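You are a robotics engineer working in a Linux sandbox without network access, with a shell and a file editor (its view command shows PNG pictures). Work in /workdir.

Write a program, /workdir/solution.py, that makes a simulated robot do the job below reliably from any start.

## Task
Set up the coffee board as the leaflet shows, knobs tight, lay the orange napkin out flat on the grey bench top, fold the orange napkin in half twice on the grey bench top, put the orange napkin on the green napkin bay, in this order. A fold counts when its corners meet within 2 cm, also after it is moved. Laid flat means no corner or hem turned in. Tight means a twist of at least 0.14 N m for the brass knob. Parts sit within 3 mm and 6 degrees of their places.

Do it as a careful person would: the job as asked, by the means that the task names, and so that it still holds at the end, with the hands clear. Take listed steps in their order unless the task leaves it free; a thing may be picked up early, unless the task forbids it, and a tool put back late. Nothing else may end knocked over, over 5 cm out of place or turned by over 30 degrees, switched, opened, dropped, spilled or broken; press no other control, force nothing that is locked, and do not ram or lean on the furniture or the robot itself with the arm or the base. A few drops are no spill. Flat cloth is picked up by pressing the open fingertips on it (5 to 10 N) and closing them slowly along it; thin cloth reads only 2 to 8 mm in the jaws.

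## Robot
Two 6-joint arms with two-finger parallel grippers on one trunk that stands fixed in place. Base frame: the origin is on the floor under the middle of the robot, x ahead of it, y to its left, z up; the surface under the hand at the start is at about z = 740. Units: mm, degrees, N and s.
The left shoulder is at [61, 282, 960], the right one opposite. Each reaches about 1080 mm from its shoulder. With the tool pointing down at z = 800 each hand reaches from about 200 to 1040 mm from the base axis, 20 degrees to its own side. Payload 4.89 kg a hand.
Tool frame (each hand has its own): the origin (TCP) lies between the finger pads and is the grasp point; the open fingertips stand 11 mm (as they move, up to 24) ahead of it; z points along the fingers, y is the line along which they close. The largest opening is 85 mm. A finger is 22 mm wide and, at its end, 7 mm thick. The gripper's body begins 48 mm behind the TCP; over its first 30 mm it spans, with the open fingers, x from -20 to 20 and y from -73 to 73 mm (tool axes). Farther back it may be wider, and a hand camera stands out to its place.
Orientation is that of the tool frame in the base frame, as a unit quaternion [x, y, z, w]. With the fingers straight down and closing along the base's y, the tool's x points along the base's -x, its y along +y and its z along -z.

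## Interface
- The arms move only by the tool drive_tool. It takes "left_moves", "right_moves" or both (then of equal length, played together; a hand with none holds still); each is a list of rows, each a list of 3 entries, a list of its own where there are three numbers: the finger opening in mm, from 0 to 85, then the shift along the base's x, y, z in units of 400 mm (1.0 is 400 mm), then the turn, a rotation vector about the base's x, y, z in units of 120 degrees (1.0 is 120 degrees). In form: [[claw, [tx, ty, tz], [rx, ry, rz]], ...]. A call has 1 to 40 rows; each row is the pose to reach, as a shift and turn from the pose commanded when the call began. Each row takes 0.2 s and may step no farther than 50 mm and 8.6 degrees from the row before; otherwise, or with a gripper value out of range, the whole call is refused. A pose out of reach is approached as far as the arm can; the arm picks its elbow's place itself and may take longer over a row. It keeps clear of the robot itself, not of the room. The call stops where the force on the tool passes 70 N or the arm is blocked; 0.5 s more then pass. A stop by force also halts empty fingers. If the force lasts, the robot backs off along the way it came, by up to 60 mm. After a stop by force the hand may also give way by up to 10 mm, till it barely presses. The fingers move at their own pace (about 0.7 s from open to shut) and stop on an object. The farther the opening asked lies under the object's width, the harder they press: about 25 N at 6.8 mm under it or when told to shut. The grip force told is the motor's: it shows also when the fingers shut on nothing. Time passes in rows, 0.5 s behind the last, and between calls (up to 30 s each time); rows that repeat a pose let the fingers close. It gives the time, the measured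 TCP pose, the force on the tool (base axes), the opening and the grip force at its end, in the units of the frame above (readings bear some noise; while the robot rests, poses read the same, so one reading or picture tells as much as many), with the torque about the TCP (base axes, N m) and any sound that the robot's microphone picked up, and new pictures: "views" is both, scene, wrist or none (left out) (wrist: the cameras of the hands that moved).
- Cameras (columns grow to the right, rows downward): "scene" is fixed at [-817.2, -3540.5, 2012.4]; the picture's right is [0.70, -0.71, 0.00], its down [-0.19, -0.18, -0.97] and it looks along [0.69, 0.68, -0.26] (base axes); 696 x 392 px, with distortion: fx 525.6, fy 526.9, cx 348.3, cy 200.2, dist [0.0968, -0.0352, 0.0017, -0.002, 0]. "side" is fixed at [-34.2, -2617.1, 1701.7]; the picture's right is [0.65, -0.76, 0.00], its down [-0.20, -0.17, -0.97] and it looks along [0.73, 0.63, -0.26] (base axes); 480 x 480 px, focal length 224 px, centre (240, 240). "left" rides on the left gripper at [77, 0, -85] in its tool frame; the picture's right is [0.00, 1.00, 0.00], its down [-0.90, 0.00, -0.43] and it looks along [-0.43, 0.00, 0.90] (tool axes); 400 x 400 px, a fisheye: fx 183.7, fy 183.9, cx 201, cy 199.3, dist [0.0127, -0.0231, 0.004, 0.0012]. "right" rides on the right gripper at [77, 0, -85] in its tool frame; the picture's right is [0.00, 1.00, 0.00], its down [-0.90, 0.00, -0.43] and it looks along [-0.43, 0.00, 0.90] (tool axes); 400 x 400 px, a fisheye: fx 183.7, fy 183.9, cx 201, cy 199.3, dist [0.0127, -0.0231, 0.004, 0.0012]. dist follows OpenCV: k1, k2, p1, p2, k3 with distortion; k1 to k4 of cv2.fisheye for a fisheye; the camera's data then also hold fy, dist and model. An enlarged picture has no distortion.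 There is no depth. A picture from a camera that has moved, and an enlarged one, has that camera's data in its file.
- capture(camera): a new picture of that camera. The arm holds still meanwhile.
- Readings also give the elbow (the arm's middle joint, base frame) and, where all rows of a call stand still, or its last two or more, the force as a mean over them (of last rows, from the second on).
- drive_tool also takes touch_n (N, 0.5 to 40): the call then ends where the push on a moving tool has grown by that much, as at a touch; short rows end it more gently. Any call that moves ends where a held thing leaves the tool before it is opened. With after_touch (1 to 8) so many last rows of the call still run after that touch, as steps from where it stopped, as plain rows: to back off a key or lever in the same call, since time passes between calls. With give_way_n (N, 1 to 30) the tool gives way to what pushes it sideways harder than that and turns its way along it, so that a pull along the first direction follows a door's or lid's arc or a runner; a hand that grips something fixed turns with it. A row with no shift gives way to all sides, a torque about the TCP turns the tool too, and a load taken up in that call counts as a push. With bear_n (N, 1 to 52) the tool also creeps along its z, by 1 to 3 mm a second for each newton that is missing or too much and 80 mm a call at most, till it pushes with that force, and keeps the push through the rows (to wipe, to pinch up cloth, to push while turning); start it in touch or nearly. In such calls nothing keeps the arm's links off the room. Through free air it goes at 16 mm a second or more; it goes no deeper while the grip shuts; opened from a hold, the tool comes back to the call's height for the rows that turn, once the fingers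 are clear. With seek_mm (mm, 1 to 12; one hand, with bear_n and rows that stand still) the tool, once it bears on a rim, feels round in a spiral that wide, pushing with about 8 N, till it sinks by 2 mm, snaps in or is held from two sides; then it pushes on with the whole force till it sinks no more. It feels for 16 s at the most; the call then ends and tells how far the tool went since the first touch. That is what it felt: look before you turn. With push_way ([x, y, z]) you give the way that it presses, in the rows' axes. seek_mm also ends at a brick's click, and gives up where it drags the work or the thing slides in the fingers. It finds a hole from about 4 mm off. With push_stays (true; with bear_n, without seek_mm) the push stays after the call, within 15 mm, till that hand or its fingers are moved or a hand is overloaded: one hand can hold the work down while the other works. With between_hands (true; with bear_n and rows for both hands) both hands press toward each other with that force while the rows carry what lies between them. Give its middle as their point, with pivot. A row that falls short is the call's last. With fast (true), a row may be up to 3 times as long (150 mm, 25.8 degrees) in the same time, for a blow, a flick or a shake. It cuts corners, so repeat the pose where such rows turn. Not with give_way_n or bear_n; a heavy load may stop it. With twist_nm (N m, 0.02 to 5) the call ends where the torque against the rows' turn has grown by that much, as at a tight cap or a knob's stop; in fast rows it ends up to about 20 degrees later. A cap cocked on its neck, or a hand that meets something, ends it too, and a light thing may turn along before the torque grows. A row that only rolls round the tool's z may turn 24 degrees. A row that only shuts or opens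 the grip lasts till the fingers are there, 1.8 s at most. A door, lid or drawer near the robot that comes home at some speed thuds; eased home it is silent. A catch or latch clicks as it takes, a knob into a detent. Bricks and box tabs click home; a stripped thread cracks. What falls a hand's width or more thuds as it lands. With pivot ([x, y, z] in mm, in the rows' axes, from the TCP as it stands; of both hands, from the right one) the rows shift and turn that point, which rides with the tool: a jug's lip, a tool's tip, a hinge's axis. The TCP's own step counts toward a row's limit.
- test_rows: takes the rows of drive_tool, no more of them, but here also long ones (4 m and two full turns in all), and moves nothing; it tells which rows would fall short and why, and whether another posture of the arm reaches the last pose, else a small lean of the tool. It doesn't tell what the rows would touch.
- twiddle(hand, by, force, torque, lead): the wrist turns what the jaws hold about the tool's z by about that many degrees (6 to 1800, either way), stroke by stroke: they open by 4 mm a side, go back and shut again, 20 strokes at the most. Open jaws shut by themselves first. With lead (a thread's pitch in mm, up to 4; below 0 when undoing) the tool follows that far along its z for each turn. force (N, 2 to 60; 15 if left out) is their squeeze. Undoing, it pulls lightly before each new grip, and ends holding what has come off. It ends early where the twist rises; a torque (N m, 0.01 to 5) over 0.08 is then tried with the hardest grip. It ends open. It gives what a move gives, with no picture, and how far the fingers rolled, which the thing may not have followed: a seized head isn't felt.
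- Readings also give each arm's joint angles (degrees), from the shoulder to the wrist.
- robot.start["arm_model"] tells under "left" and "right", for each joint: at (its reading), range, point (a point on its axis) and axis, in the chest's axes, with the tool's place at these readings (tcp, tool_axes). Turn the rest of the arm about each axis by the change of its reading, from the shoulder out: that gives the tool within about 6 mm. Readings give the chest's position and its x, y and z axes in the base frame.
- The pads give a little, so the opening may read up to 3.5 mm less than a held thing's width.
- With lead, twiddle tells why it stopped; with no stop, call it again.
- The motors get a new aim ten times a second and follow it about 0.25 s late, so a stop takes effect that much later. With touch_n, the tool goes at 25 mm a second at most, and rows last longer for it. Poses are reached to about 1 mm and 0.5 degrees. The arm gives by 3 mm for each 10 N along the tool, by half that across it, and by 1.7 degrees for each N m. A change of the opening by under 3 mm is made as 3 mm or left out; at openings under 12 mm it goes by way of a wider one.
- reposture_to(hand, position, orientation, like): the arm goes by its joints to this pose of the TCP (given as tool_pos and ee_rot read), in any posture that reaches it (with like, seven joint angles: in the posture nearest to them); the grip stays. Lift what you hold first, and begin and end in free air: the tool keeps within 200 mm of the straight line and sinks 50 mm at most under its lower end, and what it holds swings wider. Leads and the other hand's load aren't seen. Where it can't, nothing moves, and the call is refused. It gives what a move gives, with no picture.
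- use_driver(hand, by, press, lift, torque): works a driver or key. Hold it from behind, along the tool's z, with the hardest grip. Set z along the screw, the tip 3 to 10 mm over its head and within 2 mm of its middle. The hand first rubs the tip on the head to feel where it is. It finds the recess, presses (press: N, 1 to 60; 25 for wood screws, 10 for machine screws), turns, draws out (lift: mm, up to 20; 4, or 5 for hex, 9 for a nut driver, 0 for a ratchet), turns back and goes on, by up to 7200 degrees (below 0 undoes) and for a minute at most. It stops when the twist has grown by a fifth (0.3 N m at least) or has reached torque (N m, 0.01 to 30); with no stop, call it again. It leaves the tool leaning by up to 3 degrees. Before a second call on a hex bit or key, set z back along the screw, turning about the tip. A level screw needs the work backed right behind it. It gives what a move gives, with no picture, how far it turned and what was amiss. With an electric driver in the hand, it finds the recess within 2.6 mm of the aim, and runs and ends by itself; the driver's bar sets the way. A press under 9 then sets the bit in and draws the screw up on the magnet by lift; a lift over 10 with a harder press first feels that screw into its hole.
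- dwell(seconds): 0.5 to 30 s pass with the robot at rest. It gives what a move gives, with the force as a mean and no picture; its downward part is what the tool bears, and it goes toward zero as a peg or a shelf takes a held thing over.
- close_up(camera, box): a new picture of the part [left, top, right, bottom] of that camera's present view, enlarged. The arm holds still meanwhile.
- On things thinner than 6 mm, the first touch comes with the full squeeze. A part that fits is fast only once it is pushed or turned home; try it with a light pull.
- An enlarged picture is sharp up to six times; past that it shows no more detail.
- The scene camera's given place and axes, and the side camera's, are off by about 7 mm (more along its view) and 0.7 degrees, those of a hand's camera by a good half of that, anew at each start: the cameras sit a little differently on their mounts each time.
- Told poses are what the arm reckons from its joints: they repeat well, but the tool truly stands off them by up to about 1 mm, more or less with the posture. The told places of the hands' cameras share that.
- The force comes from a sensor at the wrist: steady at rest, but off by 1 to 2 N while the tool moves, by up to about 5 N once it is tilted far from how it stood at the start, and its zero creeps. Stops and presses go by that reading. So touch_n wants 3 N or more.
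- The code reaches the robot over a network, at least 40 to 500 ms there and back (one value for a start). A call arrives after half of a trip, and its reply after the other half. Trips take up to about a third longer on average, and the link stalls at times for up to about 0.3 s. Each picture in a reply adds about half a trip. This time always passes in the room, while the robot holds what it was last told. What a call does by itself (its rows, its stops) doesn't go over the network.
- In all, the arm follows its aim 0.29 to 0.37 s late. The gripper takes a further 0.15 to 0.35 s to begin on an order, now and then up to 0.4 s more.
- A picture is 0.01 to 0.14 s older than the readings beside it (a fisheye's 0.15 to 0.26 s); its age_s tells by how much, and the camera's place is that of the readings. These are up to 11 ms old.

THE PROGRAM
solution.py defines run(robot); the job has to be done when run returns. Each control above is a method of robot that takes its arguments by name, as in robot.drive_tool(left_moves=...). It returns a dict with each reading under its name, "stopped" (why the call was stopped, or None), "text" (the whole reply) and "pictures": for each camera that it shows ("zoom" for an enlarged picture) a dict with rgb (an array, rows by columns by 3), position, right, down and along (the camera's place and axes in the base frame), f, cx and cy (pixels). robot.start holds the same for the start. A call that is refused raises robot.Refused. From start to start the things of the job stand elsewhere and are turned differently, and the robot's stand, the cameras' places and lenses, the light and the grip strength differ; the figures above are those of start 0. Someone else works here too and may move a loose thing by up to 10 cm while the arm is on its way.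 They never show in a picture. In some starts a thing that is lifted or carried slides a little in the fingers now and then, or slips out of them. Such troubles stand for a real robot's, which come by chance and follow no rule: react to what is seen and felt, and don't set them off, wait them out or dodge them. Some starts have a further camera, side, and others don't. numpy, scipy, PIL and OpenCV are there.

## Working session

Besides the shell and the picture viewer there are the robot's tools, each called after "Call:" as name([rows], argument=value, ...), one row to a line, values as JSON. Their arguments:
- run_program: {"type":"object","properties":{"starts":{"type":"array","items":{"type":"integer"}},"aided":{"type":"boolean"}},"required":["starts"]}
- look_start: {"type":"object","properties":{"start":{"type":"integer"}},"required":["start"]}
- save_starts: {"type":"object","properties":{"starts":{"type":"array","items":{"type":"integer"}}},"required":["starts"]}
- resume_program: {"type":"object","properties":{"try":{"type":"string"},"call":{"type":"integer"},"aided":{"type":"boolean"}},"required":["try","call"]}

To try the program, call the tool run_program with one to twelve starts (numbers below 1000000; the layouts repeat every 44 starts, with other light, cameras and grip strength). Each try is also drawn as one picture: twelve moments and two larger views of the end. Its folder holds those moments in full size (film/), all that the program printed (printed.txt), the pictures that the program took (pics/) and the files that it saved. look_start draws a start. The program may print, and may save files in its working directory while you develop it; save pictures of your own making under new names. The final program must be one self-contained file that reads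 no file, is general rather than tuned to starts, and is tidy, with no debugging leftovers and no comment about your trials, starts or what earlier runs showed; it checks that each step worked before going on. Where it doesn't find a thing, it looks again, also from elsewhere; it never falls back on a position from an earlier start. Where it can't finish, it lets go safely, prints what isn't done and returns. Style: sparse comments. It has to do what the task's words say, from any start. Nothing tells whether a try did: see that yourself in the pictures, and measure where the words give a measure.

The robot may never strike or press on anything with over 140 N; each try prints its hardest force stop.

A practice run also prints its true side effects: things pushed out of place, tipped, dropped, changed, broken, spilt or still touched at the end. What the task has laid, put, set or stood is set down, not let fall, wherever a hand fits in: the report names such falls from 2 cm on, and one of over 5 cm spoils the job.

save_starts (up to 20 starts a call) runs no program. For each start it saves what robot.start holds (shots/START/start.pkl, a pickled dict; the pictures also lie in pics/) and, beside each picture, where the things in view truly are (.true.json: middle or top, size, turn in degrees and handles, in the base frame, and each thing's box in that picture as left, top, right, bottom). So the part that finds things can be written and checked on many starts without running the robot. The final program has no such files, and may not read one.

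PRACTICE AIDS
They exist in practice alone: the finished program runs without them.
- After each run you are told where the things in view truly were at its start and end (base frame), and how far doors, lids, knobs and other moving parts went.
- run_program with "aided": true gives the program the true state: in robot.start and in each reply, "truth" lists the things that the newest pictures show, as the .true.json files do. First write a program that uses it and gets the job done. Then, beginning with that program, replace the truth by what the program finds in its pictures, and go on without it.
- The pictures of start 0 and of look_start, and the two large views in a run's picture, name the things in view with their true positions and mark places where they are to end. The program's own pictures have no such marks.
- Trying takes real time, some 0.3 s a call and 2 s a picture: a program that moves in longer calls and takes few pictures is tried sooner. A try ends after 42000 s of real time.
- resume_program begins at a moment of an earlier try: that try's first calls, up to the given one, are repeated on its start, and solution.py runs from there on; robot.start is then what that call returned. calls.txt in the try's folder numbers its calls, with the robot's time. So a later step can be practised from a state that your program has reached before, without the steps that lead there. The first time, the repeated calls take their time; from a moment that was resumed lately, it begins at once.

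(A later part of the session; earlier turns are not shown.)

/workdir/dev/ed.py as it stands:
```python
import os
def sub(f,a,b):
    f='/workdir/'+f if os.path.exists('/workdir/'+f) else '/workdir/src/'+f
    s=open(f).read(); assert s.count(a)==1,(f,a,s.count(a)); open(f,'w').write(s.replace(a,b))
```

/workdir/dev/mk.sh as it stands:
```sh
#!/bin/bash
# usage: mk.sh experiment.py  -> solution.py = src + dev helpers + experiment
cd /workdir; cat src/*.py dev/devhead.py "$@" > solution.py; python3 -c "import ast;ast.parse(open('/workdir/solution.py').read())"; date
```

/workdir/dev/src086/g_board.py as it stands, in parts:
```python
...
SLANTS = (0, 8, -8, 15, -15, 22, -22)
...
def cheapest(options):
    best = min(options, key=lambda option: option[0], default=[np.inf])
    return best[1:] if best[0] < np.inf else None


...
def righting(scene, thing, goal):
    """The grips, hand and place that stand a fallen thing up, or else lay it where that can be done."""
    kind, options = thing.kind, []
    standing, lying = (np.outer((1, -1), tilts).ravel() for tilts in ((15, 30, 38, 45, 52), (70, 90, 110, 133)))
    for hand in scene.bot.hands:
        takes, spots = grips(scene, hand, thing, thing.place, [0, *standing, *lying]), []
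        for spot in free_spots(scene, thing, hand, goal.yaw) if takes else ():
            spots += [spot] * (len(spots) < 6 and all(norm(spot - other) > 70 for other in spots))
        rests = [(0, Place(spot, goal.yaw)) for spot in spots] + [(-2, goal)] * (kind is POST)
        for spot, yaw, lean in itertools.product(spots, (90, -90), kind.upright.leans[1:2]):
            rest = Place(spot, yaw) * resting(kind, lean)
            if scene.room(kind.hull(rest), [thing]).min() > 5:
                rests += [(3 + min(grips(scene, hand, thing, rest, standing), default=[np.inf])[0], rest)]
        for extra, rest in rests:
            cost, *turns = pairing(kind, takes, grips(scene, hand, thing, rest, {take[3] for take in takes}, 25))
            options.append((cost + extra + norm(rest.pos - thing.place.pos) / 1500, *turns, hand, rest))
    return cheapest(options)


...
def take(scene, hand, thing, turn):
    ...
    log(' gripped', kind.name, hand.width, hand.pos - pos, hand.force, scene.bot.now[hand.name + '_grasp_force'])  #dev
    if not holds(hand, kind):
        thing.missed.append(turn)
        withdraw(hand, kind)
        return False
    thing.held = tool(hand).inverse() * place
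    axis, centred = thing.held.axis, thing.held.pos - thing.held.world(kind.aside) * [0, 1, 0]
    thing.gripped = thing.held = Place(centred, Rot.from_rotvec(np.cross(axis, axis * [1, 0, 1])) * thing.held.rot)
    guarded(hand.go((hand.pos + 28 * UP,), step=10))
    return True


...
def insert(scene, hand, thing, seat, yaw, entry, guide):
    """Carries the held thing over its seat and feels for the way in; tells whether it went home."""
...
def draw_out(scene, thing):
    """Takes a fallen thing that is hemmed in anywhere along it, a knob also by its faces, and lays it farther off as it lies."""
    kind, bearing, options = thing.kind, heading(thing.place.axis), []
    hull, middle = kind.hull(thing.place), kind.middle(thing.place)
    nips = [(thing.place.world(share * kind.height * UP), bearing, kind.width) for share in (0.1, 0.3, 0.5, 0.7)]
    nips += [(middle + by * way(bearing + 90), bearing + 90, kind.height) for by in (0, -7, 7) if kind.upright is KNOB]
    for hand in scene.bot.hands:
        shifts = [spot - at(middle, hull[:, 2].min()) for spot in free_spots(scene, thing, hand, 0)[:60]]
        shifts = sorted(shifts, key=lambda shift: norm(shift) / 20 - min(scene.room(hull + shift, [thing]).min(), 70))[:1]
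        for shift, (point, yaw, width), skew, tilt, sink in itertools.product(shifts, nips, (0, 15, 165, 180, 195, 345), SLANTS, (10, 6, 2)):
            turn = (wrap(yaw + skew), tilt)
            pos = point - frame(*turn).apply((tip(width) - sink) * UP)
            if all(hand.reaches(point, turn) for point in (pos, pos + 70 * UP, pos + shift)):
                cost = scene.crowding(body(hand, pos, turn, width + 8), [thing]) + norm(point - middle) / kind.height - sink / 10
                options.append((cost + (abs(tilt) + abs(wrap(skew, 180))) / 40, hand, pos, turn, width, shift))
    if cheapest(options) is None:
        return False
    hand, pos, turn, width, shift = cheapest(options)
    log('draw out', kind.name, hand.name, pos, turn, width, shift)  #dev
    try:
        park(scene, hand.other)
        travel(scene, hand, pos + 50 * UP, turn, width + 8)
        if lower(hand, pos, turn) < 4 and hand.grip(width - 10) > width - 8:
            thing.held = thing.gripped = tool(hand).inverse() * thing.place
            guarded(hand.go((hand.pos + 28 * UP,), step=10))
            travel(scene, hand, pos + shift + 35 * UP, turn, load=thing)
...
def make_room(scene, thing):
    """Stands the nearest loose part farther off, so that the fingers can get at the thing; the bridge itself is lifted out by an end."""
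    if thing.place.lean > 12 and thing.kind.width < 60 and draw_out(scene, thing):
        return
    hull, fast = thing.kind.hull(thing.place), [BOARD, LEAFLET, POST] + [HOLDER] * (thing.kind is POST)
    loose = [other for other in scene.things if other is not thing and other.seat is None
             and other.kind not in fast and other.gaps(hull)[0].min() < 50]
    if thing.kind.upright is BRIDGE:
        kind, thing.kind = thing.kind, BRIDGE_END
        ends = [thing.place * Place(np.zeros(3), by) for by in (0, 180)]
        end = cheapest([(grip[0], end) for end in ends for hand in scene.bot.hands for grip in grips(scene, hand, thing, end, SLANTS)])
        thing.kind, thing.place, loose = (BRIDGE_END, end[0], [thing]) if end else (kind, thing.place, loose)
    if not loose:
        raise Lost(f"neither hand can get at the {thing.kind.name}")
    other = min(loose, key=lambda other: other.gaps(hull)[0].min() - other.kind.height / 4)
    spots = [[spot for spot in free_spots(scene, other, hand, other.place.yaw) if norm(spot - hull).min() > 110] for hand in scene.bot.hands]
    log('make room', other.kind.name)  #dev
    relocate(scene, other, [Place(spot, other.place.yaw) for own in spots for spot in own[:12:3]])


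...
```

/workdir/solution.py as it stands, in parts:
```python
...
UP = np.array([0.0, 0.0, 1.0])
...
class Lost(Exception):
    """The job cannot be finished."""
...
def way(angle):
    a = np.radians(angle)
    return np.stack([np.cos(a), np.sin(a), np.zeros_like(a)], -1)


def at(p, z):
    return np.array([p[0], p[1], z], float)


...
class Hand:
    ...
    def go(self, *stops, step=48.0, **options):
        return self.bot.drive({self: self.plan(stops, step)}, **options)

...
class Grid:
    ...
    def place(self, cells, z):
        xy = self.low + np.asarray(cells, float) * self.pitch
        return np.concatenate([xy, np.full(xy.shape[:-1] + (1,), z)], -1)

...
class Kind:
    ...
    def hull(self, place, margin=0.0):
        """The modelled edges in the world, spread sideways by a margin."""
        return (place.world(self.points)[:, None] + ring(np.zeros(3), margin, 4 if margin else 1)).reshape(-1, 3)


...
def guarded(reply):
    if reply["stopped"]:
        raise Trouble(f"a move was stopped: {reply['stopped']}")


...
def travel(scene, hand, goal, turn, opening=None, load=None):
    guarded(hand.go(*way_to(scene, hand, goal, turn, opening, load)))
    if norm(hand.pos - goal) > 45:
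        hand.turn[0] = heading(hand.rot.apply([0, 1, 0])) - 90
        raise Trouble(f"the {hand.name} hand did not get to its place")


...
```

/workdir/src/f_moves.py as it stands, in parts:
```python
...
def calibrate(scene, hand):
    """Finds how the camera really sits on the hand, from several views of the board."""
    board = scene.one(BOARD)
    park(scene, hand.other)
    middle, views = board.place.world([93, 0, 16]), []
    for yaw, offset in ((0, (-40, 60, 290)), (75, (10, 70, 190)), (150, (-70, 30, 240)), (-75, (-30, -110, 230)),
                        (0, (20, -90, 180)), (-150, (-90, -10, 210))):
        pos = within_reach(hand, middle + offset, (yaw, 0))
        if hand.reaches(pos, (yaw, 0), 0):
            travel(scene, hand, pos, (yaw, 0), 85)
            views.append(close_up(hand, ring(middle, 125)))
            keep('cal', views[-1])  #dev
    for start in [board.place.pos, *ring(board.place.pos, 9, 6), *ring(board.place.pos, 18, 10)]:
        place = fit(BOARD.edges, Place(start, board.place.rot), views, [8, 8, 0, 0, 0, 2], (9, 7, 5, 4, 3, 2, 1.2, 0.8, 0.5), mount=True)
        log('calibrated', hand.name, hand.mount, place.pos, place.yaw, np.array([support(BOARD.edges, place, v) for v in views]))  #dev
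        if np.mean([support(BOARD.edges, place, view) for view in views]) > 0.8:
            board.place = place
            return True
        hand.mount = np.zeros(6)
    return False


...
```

```bash
cd /workdir && cat runs/090_start161/log.txt | cut -c1-250 | tail -50; cat runs/090_start161/printed.txt; ls runs/090_start161
```

```text
   check board [693.79 347.85 740.  ] -89.2 0.67 0.6
   check leaflet [882.83 100.49 740.  ] -85.3 0.76 0.67
missing []
missing []
calibrated left [ 2.24  2.22  3.66 -0.52 -0.09  0.03] [701.42 349.56 740.  ] -89.38 [0.8  0.68 0.66 0.76 0.79 0.75]
   check filter [538.65 371.06 740.  ] 0.0 0.89 1.0
   check glass [588.65 102.96 740.  ] 0.0 0.94 0.95
   check dripper [535.42 274.05 740.  ] 0.0 0.83 0.96
   check lid [575.38 646.11 740.  ] 0.0 0.92 1.0
   check milk pot [643.75 573.37 740.  ] 0.0 0.24 0.81
   check milk pot [510.33 137.32 740.  ] 0.0 0.87 0.62
   check sugar pot [654.95 627.8  740.  ] 0.0 0.82 1.0
calibrated right [ 0.39 -0.43 -0.57 -0.02 -0.4   0.08] [702.27 349.18 740.  ] -89.53 [0.83 0.8  0.7  0.74 0.77 0.71]
   check post holder [ 850.81 -159.41  740.  ] 59.3 0.9 0.5
missing []
refind knob
   stray [747. 173. 762.]
   stray [615. 317. 765.]
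   stray [648. 341. 765.]
   poses [747. 173. 762.] [(0.8, 5, 69), (0.59, 83, -3), (0.71, 176, -138)] colour 0.68
   poses [750. 176. 762.] [(0.75, 4, 66), (0.77, 4, 56), (0.5, 82, -5), (0.64, 173, 69)] colour 0.7
 found knob [750.17 175.65 763.89] 4 56 [([750.0, 175.0, 764.0], 0), ([952.0, 13.0, 748.0], 0)]
CRASH Traceback (most recent call last):
  File "solution.py", line 2803, in run
    install(sc,k,Place(at(SOCKETS[0],134.4)),4,sc.all(POST)[0],Place(at(SOCKETS[0],128))); log('OK')
    ~~~~~~~^^^^^^^^^^^^^^^^^^^^^^^^^^^^^^^^^^^^^^^^^^^^^^^^^^^^^^^^^^^^^^^^^^^^^^^^^^^^^^
  File "solution.py", line 1756, in install
    make_room(scene, thing)
    ~~~~~~~~~^^^^^^^^^^^^^^
  File "solution.py", line 1737, in make_room
    raise Lost(f"neither hand can get at the {thing.kind.name}")
<run_path>.Lost: neither hand can get at the knob

calls.txt
film
film.png
log.txt
pics
printed.txt
solution.py
trace.txt
v001_scan.pkl
v002_board.pkl
v003_leaflet.pkl
v004_cal.pkl
v005_cal.pkl
v006_cal.pkl
v007_cal.pkl
v008_cal.pkl
v009_cal.pkl
v010_scan.pkl
v011_filter.pkl
v012_glass.pkl
v013_dripper.pkl
v014_lid.pkl
v015_milk_pot.pkl
v016_milk_pot.pkl
v017_sugar_pot.pkl
v018_scan.pkl
v019_cal.pkl
v020_cal.pkl
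v021_cal.pkl
v022_cal.pkl
v023_cal.pkl
v024_cal.pkl
v025_scan.pkl
v026_post_holder.pkl
v027_scan.pkl
v028_scan.pkl
v029_strays.pkl
v030_first.pkl
v031_end.pkl
v032_end.pkl
```

```bash
cd /workdir && sed -n 1,187p src/d_things.py
```

```text
# ---------------------------------------------------------------- the things

class Kind:
    """A kind of thing: its edges, coloured spots, solids (x, y, half x, half y, rounding, top) and grip."""

    def __init__(self, name, edges, spots, solids, period=0, grip=None):
        self.name, self.edges, self.period = name, edges, period
        self.upright, self.fallen, self.leans, self.marks = self, self, (0,), []
        self.spots = {tone: np.array(points, float) for tone, points in spots.items()}
        self.solids = np.array(solids, float)
        (self.width, self.depth, self.sides), self.aside = grip or (None, None, None), np.zeros(3)
        self.height = self.solids[:, 5].max()
        self.radius = (norm(np.abs(self.solids[:, :2]) + self.solids[:, 2:4]) + self.solids[:, 4]).max()
        self.points = np.concatenate([edge(400 * (way(a) + UP))[::3, 0] for edge in edges for a in (40, 160, 280)])
        half = self.solids[0, 2:4]
        self.discs = (dots(np.linspace(-1, 1, 3) * (half[0] - half[1]), (0,), 0), half[1] * 2 ** 0.5) if half.any() \
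            else ([(0, 0, 0)], self.radius)
        corners = way(np.arange(22.5, 360, 45))[:, :2]
        self.shell = np.array([at(solid[:2] + np.sign(c) * solid[2:4] + 1.08 * solid[4] * c, z)
                               for solid in self.solids for c in corners for z in (0, solid[5])])

    def middle(self, place):
        return place.world(self.height / 2 * UP)

    def hull(self, place, margin=0.0):
        """The modelled edges in the world, spread sideways by a margin."""
        return (place.world(self.points)[:, None] + ring(np.zeros(3), margin, 4 if margin else 1)).reshape(-1, 3)


def pot(name, outer, height, foot, spots, depth):
    edges = [rim(outer, height), rim(outer - 3, height), flank(foot, 2, outer, height - 2), rim(foot, 0, wall=1)]
    return Kind(name, edges, spots, [(0, 0, 0, 0, outer, height)], grip=(2 * outer, depth, None))


def page(s, t):
    """A point of the leaning leaflet, from its lower right corner."""
    return np.array([s, t * np.sin(np.radians(30)), 0.8 + t * np.cos(np.radians(30))])


SOCKETS = [(35, 48), (150, 48)]
WELLS = {"mug": (92.5, 48, 30), "sugar pot": (32, -58, 24), "milk pot": (96, -58, 22), "glass": (158, -58, 19)}
BAY = np.array([-98.0, 0.0, 8.0])

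BOARD = Kind("board",
             [*oblong((195, 100), 16), bar((-9, -88, 16), (-9, 88, 16)),
              *[rim(r, 16, (x, y)) for x, y, r in WELLS.values()],
              *[edge for socket in SOCKETS for edge in oblong((10.4, 10.4), 27, socket)]],
             {"green": dots((-165, -98, -30), (-65, 65), 8), "wood": dots((5, 65, 125, 185), (-90, -10, 90), 16)},
             [(93, 0, 102, 100, 0, 16), (-191, 0, 4, 100, 0, 16), (-98, 95, 90, 5, 0, 16), (-98, -95, 90, 5, 0, 16),
              (-98, 0, 90, 90, 0, 8), *[(x, y, 10.4, 10.4, 0, 27) for x, y in SOCKETS]], 360)
LEAFLET = Kind("leaflet",
               [*[bar(page(-151.7, t), page(-17.2, t)) for t in (0, 10.7, 80)],
                *[bar(page(s, 12), page(s, 78)) for s in (0, -17.2, -88.4, -151.7)]],
               {"green": [page(s, t) for s in (-140, -100) for t in (23, 68)] + [page(-268, 54)],
                "pale": [page(s, t) for s in (-7, -162, -310) for t in (25, 75)]},
               [(-210, 110 + t / 2, 210, 110 - t / 2, 0, (t + 8) * 1.74) for t in range(0, 150, 6)], 360)
HOLDER = Kind("post holder", oblong((50, 25), 24, foot=0),
              {"wood": dots((-43, 0, 43), (-18, 18), 24), "plain": dots((-66, 66), (0,), 24) + [(0, 38, 24), (0, -38, 0)]},
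              [(0, 0, 50, 25, 0, 24)], 180, (50, 6, (0,)))
STUD = [flank(2.9, 121, 2.9, 128), rim(2, 130)]
POST = Kind("post", [*oblong((7, 7), 110, foot=0), flank(2.9, 113, 2.9, 127), rim(2, 130)],
            {"dark": [(0, 0, z) for z in (30, 45, 60, 75, 90, 105)], "brass": [(0, 0, z) for z in (114, 120, 126)]},
            [(0, 0, 7, 7, 0, 110), (0, 0, 0, 0, 3, 130)], 90, (14, 78, (0, 90)))
BRIDGE = Kind("bridge", [*oblong((70, 34), 10), rim(23.2, 10), rim(3.8, 10, (57.5, 0)), rim(3.8, 10, (-57.5, 0))],
              {"brown": dots((-62, -35, 35, 62), (-24, 24), 10), "plain": dots((-8, 8), (0,), 5)},
              [(0, 0, 70, 34, 0, 10)], 180, (68, 1.5, (0,)))
KNOB = Kind("knob", [rim(10.6, 15.5), rim(10.8, 0, wall=1), flank(10.8, 1, 10.8, 13)],
            {"brass": ring(12 * UP, 5, 6), "plain": ring(8 * UP, 20, 6)}, [(0, 0, 0, 0, 11, 17)], 0, (21.5, 3, None))
HANDLE = [np.array(p, float) for p in ((0, -31, 51), (0, -42, 50), (0, -45.7, 44), (0, -45.7, 23))]
MUG = Kind("mug", [rim(29, 60), rim(26, 60), flank(29, 2, 29, 58), rim(29, 0, wall=1),
                   tube(*HANDLE[:2], 2.8), tube(*HANDLE[2:], 2.8)],
           {"red": np.r_[ring(60 * UP, 27.5, 8), dots((0,), (-34, -37, -40, -43, -45), 50)], "plain": ring(60 * UP, 12, 4)},
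           [(0, 0, 0, 0, 29, 60), (0, -38, 0, 9, 3, 52)], 360, (58, 38, (35, 45, 60, 90, 120, 135, 145)))
DRIPPER = Kind("dripper", [rim(37, 62), rim(34, 62), flank(24.5, 34, 35.4, 60), rim(29, 11.5, wall=1)],
               {"pale": np.r_[ring(62 * UP, 35.5, 8), ring(62 * UP, 20, 4)]}, [(0, 0, 0, 0, 37, 62)], 0, (73.5, 48, None))
FILTER = Kind("filter", [rim(38, 44.8), rim(27.4, 44.8), rim(38, 42, wall=1)],
              {"black": ring(45 * UP, 33, 8), "brass": ring(45 * UP, 17, 6)}, [(0, 0, 0, 0, 38, 45)], 0, (76, 36, None))
LID = Kind("lid", [rim(23.9, 10.2), rim(23.9, 6.6, wall=1), flank(7, 12, 7, 22)],
           {"brown": np.r_[ring(10 * UP, 17, 8), [(0, 0, 15)]], "plain": ring(8 * UP, 34, 6)},
           [(0, 0, 0, 0, 24, 11), (0, 0, 0, 0, 7, 24)], 0, (14, 13, None))
SUGAR = pot("sugar pot", 23, 40, 23, {"dim": ring(40 * UP, 12, 6), "plain": ring(40 * UP, 21.5, 8)}, 14)
MILK = pot("milk pot", 21, 55, 21, {"black": ring(55 * UP, 14, 8), "plain": ring(55 * UP, 19.5, 8)}, 28)
GLASS = pot("glass", 21, 62, 18, {"blue": np.r_[ring(62 * UP, 19.5, 8), ring(45 * UP, 9, 4)]}, 36)
COUNTS = {BOARD: 1, LEAFLET: 1, HOLDER: 1, BRIDGE: 1, FILTER: 1, MUG: 1, GLASS: 1, DRIPPER: 1, LID: 1, MILK: 1, SUGAR: 1,
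          KNOB: 2, POST: 2}


def falls(kind, leans, tone, profile, mark):
    """Gives the kind its leans at rest and its look from any side; mark is the circle that tells its ends apart."""
    radii, heights = np.array(profile, float).T
    spots = [ring(z * UP, 0.8 * np.interp(z, heights, radii), 6) for z in kind.height * np.array([0.1, 0.45, 0.8])]
    kind.fallen = Kind(kind.name, [lathe(profile, mark)], {tone: np.concatenate(spots)},
                       [(0, 0, 0, 0, kind.radius, kind.height)], grip=(kind.width, kind.depth + 3, None))
    kind.fallen.upright, kind.leans, kind.marks = kind, leans, [mouth(*mark)]


falls(KNOB, (0, 86, 180), "gleam", [(10.8, 0.1), (10.8, 15.9)], (3.3, 0))
falls(MUG, (0, 90, 64), "red", [(28.8, 0.2), (28.8, 59.9)], (26.3, 60))
falls(SUGAR, (0, 90, 62), "grey", [(23, 0.5), (23, 39.9)], (19.8, 40))
falls(MILK, (0, 90, 68), "grey", [(21, 0.7), (21, 54.8)], (17.8, 55))
falls(GLASS, (0, 87, 68), "blue", [(17.8, 0.5), (21, 61.8)], (18, 62))
falls(FILTER, (0, 56, 38), "brass", [(10, 0), (28.5, 42), (38, 42), (38, 44.8)], (27.4, 44.8))
falls(DRIPPER, (0, 81, 60, 22), "grey", [(22, 0), (22, 11.5), (29, 11.5), (29, 16), (19, 16), (37, 62)], (34, 62))
POST.fallen = Kind("post", POST.edges, {"dark": [(0, y, z) for y in (-3, 3) for z in range(10, 110, 18)],
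                                        "light": [(0, y, z) for y in (-14, 14) for z in (15, 55, 95)]}, POST.solids, 90)
POST.fallen.upright, POST.leans = POST, (0, 90, 78)
POST.marks = [flank(2.9, 113, 2.9, 127), *[bar((-7, -6, z), (-7, 6, z), way(180)) for z in (0, 110)],
              *[bar((7, -6, z), (7, 6, z), way(0)) for z in (0, 110)]]
BRIDGE.fallen = Kind("bridge", BRIDGE.edges, {"dark": BRIDGE.spots["brown"]}, BRIDGE.solids, 180, (68, 1.5, (0,)))
BRIDGE.fallen.upright, BRIDGE.leans = BRIDGE, (0, 20, 40, 58, -18, -36)
# Where its long sides cannot be got at, the bridge is held between its big hole and one end.
BRIDGE_END = Kind("bridge", BRIDGE.edges, BRIDGE.fallen.spots, BRIDGE.solids, 360, (49.6, 1.5, (90,)))
BRIDGE_END.upright, BRIDGE_END.aside = BRIDGE, np.array([45.2, 0, 0])


def resting(kind, lean):
    """The leaning thing's place with its middle over the origin; the bridge leans sideways, or lengthwise for a lean below 0."""
    tipped = Place(np.zeros(3), Rot.from_euler("x" if kind.upright is BRIDGE and lean > 0 else "y", lean, degrees=True))
    return Place(-at(kind.middle(tipped), tipped.world(kind.points)[:, 2].min() * (lean != 0)), tipped.rot)


class Chart:
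    """One picture laid out on the bench's level, for sweeping a model over it."""

    def __init__(self, view, grid, seen=None):
        self.view, self.grid = view, grid
        points = grid.points(BENCH)
        self.seen = (view.shows(points) if seen is None else seen).astype(np.float32)
        self.tones = view.tones(points)
        slopes = [ndimage.gaussian_filter(self.tones * [1, 0.8, 0.8], (0.8, 0.8, 0), order=order)
                  for order in ((1, 0, 0), (0, 1, 0))]
        across = [np.minimum(norm(slopes[0] * c + slopes[1] * s) / 0.1, 1.5) for c, s, _ in way(np.arange(4) * 45.0)]
        self.layers = {k: cv2.dilate(np.clip(across[k] - across[k - 2], 0, 1).astype(np.float32), np.ones((3, 3)))
                       * self.seen for k in range(4)}

    def layer(self, key):
        if key not in self.layers:
            self.layers[key] = likeness(self.tones, key).astype(np.float32) * self.seen
        return self.layers[key]

    def sweep(self, keys, offsets, region):
        """The mean of the layers at the offsets, for a thing standing at each cell of the region."""
        eye, total, count = self.view.eye, 0, 0
        for key, offset in zip(keys, offsets):
            scale = (eye[2] - BENCH) / (eye[2] - offset[2])
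            row, column = self.grid.cells(eye[:2] + (region.low + offset[:2] - eye[:2]) * scale)
            step = scale * region.pitch / self.grid.pitch
            matrix = np.array([[step, 0, column], [0, step, row]])
            value, seen = [cv2.warpAffine(image, matrix, region.shape[::-1], flags=cv2.WARP_INVERSE_MAP)
                           for image in (self.layer(key), self.seen)]
            total, count = total + value, count + seen
        return total / np.maximum(count, 0.7 * len(offsets) + 1e-6)

    def search(self, kind, region, z=BENCH, yaws=None, most=4, lean=0):
        """The likeliest places of a thing of this kind, best first."""
        if yaws is None:
            yaws = np.arange(0, 360, min(15.0, 800 / kind.height)) if lean % 180 else np.arange(0, kind.period or 1, 15.0)
        rest = resting(kind, lean)
        narrow = max(region.shape) * region.pitch < 100
        eye = self.view.eye - region.place(np.array(region.shape) / 2, 0) if narrow else np.array([0, 0.01, 1e4])
        scores = []
        for yaw in yaws:
            place = Place(z * UP, yaw) * rest
            pairs = place.world(np.concatenate([edge(place.local(eye)) for edge in kind.edges]))
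            pairs = pairs[::len(pairs) // 50 + 1]
            flat = (pairs - eye) / (eye[2] - pairs[..., 2:])
            turns = np.round(heading((flat[:, 1] - flat[:, 0]).T) / 45 + 2).astype(int) % 4
            score = 0.1 + self.sweep(turns, pairs[:, 0], region)
            for tone, points in kind.spots.items():
                score = score * (0.1 + 0.9 * self.sweep([tone] * len(points), place.world(points), region))
            scores.append(cv2.GaussianBlur(score, (3, 3), 0))
        best = np.max(scores, 0)
        peaks = np.argwhere(best >= ndimage.maximum_filter(best, int(24 / region.pitch) | 1))
        peaks = sorted(map(tuple, peaks), key=lambda cell: -best[cell])[:most]
        return [(best[cell], Place(region.place(cell, z), yaws[np.argmax([s[cell] for s in scores])]) * rest) for cell in peaks]


def colouring(kind, place, view):
    """How well the worst of the thing's colours shows."""
    shares = []
    for tone, points in kind.spots.items():
        points = place.world(points)
        seen = view.shows(points)
        shares.append((likeness(view.tones(points), tone) * seen).sum() / max(seen.sum(), 0.5 * len(seen)))
    return min(shares)
```

```bash
cd /workdir && python3 - <<'E'
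import sys; sys.path.insert(0,'dev')
from ed import sub
f='src/g_board.py'
sub(f,'''    """Takes a fallen thing that is hemmed in anywhere along it, a knob also by its faces, and lays it farther off as it lies."""''','''    """Takes a thing that is hemmed in by whatever sticks out, a knob also by its faces, and lays it farther off as it lies."""''')
sub(f,'''    for hand in scene.bot.hands:
        shifts = [spot - at(middle, hull[:, 2].min())''','''    upright = not 12 < thing.place.lean < 168
    if upright:
        nips = [(at(middle, hull[:, 2].max() - 2) + 7 * way(yaw), yaw, kind.width) for yaw in range(0, 360, 45)]
    for hand in scene.bot.hands:
        shifts = [spot - at(middle, hull[:, 2].min())''')
sub(f,'''(0, 15, 165, 180, 195, 345), SLANTS, (10, 6, 2)):''','''(0, 15, 165, 180, 195, 345), SLANTS, (10, 6, 2)):''')
sub(f,'''hand, pos, turn, width, shift))
    if cheapest''','''hand, pos, turn, width, shift, point))
    if cheapest''')
sub(f,'''    hand, pos, turn, width, shift = cheapest(options)''','''    hand, pos, turn, width, shift, point = cheapest(options)''')
sub(f,'''            guarded(hand.go((hand.pos + 28 * UP,), step=10))
            travel(scene, hand, pos + shift''','''            guarded(hand.go((hand.pos + at(2.5 * upright * (point - middle), 28),), step=10))
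            travel(scene, hand, pos + shift''')
sub(f,'''    if not loose:
        raise Lost(f"neither''','''    if not loose:
        if thing.kind.width < 60 and draw_out(scene, thing):
            return
        raise Lost(f"neither''')
E
dev/mk.sh dev/naph.py dev/r1.py;  sed -i 's/for view in views\]) > 0.8:/for view in views]) > 0.7:/' solution.py
```

```text
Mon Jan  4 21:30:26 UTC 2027
```

Call:
resume_program(try="086_start161", call=186, aided=true)

```text
start 161: the program ran to its end; ended at 653 s after 140 calls; force stops 0; side effects: none; picture: runs/091_start161/film.png
truly, at the start (base frame, mm): coffee board middle [702.0, 349.0, 753.0], turned -89.0 degrees; stand bridge middle [741.0, -9.0, 745.0], turned -87.0 degrees; coffee dripper middle [535.0, 274.0, 771.0], turned -93.0 degrees; stand post middle [865.0, -134.0, 811.0], turned -120.0 degrees; stand post middle [837.0, -183.0, 811.0], turned -120.0 degrees; mesh filter middle [539.0, 372.0, 762.0], turned -83.0 degrees; enamel mug middle [465.0, 476.0, 770.0], turned -17.0 degrees; sugar pot middle [655.0, 628.0, 760.0], turned -67.0 degrees; milk pot middle [510.0, 138.0, 767.0], turned -172.0 degrees; small water glass middle [589.0, 104.0, 771.0], turned 97.0 degrees; sugar pot lid middle [576.0, 647.0, 752.0], turned 43.0 degrees; brass knob middle [669.0, -205.0, 748.0], turned 49.0 degrees; brass knob middle [952.0, 13.0, 748.0], turned 174.0 degrees; orange napkin middle [576.0, -95.0, 757.0], its own corners [[661.0, 1.0, 741.0], [658.0, -54.0, 741.0], [486.0, -174.0, 741.0], [561.0, -94.0, 763.0]], 30% lying open; grey bench top top [780.0, 150.0, 740.0], turned -90.0 degrees; green napkin bay top [701.0, 447.0, 748.0], turned -89.0 degrees
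truly, at the end (base frame, mm): coffee board middle [702.0, 350.0, 753.0], turned -89.0 degrees; stand bridge middle [751.0, 257.0, 863.0], turned -89.0 degrees; coffee dripper middle [535.0, 274.0, 771.0], turned -93.0 degrees; stand post middle [750.0, 315.0, 813.0], turned -92.0 degrees; stand post middle [751.0, 200.0, 813.0], turned -90.0 degrees; mesh filter middle [539.0, 372.0, 762.0], turned -83.0 degrees; enamel mug middle [740.0, 258.0, 778.0], turned -90.0 degrees; sugar pot middle [655.0, 628.0, 760.0], turned -67.0 degrees; milk pot middle [510.0, 138.0, 767.0], turned -172.0 degrees; small water glass middle [589.0, 104.0, 771.0], turned 97.0 degrees; brass knob middle [750.0, 315.0, 882.0], turned 47.0 degrees; brass knob middle [952.0, 13.0, 748.0], turned 174.0 degrees; orange napkin middle [576.0, -95.0, 757.0], its own corners [[661.0, 1.0, 741.0], [658.0, -54.0, 741.0], [486.0, -174.0, 741.0], [561.0, -94.0, 763.0]], 30% lying open; grey bench top top [780.0, 150.0, 740.0], turned -90.0 degrees; green napkin bay top [701.0, 448.0, 748.0], turned -89.0 degrees; leaflet middle [966.0, 321.0, 873.0], turned -85.0 degrees
```

```bash
cd /workdir && cat runs/091_start161/log.txt | cut -c1-220 | tail -32; cat runs/091_start161/printed.txt
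```

```text
   poses [646. 351. 750.] [(0.4, 121, -90), (0.16, 5, -138), (0.3, 77, 89), (0.24, 19, -153)] colour 1.0
   poses [645. 281. 755.] [(0.17, 5, 149), (0.36, 82, 40), (0.19, 9, -78)] colour 0.88
   check knob [546.25 425.92 740.  ] 0.0 0.09 0.17
   check knob [ 510.32 -204.47  740.  ] 0.0 0.05 0.5
   stray [650. 180. 765.]
   stray [761. 180. 765.]
   stray [782. 201. 755.]
   stray [788. 162. 755.]
   poses [650. 180. 765.] [(0.37, 13, -145), (0.33, 85, 143), (0.32, 18, -96)] colour 0.85
   poses [761. 180. 765.] [(0.83, 4, 39), (0.75, 66, -134), (0.83, 4, 51)] colour 0.61
   poses [754. 178. 756.] [(0.77, 3, 9), (0.75, 3, 9), (0.45, 74, 160), (0.56, 10, 45)] colour 0.61
 found knob [750.44 174.63 764.28] 3 9 [([750.0, 175.0, 764.0], 0), ([952.0, 13.0, 748.0], 0)]
draw out knob left [750.44 165.59 783.8 ] (-90.0, -8) 21.5 [   0.56 -114.63  -15.78]
refind knob
   check knob [754.61  59.36 740.  ] 0.0 0.35 0.83
   check knob [750.79  60.27 740.  ] 0.0 0.85 0.5
   poses [751.  60. 748.] [(0.95, 2, 176), (0.63, 88, -46), (0.95, 2, -177)] colour 1.0
   poses [751.  60. 739.] [(0.82, 5, 164), (0.83, 6, 170), (0.5, 82, -10), (0.81, 5, 167)] colour 1.0
 found knob [751.18  60.47 747.97] 6 170 [([751.0, 60.0, 748.0], 0), ([952.0, 13.0, 748.0], 0)]
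route knob left [-0.03  0.  ] [0.49 0.  ]  [750.5  314.54 874.4 ] 0
   check knob [751.23  60.56 740.  ] -0.0 0.78 0.67
 seen knob [751.23  60.56 740.  ] moved [0.05 0.08 0.  ] [err [0.2, 0.6, 0.0] yaw 13.0 truetilt 0]
 gripped knob 21.4 [-0.13  0.14 -0.06] [ 0.4 -0.6  0.2] 28.0
 held knob 21.4 change [ 0.37 -0.1   0.18] [-0.06 -0.28 -0.  ] 0.73 [err [-0.2, 0.6, 0.8] yaw 13.0 truetilt 0]
 board [-0.36  0.73  0.08] 0.18 0.04 0.72
 guide [-0.09  0.25  0.  ] 0.95
 down knob [ 0.02 -0.17 -0.42] [ 0.7 -0.2  0.7] [err [0.2, 0.5, -0.0] yaw 13.0 truetilt 0]
 in knob 0 (0, 0, 0)
 board [-0.44  0.26 -0.04] 0.19 0.04 0.72
   check knob [749.33 313.25 868.  ] -89.3 0.68 0.0
 after knob [-0.84 -1.71  0.  ] 0.0 [err [0.2, -0.0, -5.0] yaw 43.7 truetilt 0]
OK
```

```bash
cd /workdir && cat runs/091_start161/log.txt | cut -c1-200 | sed -n 14,40p
```

```text
   check milk pot [510.94 136.76 740.  ] 0.0 0.9 1.0
calibrated right [ 1.28 -0.11 -0.55  0.02 -0.54  0.  ] [702.2  349.13 740.  ] -89.51 [0.81 0.79 0.71 0.75 0.8  0.69]
   check post holder [ 850.33 -159.75  740.  ] 59.4 0.82 0.5
missing []
refind knob
   check knob [648.85 -48.71 740.  ] 0.0 0.19 0.24
   stray [747. 173. 761.]
   stray [615. 314. 765.]
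   stray [645. 341. 765.]
   stray [645. 281. 755.]
   poses [747. 173. 761.] [(0.82, 5, 72), (0.63, 84, -19), (0.77, 174, -147)] colour 0.68
   poses [750. 175. 762.] [(0.76, 4, 66), (0.76, 5, 75), (0.49, 83, 91), (0.6, 7, -174)] colour 0.76
   poses [615. 314. 765.] [(0.24, 7, -13), (0.38, 86, 30), (0.24, 3, 10)] colour 0.62
   poses [645. 341. 765.] [(0.22, 4, -121), (0.56, 119, -89), (0.14, 176, -19)] colour 1.0
   poses [646. 351. 750.] [(0.4, 121, -90), (0.16, 5, -138), (0.3, 77, 89), (0.24, 19, -153)] colour 1.0
   poses [645. 281. 755.] [(0.17, 5, 149), (0.36, 82, 40), (0.19, 9, -78)] colour 0.88
   check knob [546.25 425.92 740.  ] 0.0 0.09 0.17
   check knob [ 510.32 -204.47  740.  ] 0.0 0.05 0.5
   stray [650. 180. 765.]
   stray [761. 180. 765.]
   stray [782. 201. 755.]
   stray [788. 162. 755.]
   poses [650. 180. 765.] [(0.37, 13, -145), (0.33, 85, 143), (0.32, 18, -96)] colour 0.85
   poses [761. 180. 765.] [(0.83, 4, 39), (0.75, 66, -134), (0.83, 4, 51)] colour 0.61
   poses [754. 178. 756.] [(0.77, 3, 9), (0.75, 3, 9), (0.45, 74, 160), (0.56, 10, 45)] colour 0.61
 found knob [750.44 174.63 764.28] 3 9 [([750.0, 175.0, 764.0], 0), ([952.0, 13.0, 748.0], 0)]
draw out knob left [750.44 165.59 783.8 ] (-90.0, -8) 21.5 [   0.56 -114.63  -15.78]
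```

```bash
cd /workdir && python3 dev/final.py && rm -rf dev/src092 && cp -r src dev/src092 && cp solution.py dev/sol092.py
```

```text
undefined set()
unused {None, '__mul__', '__init__', '_'}
2626 lines; longest 151
```

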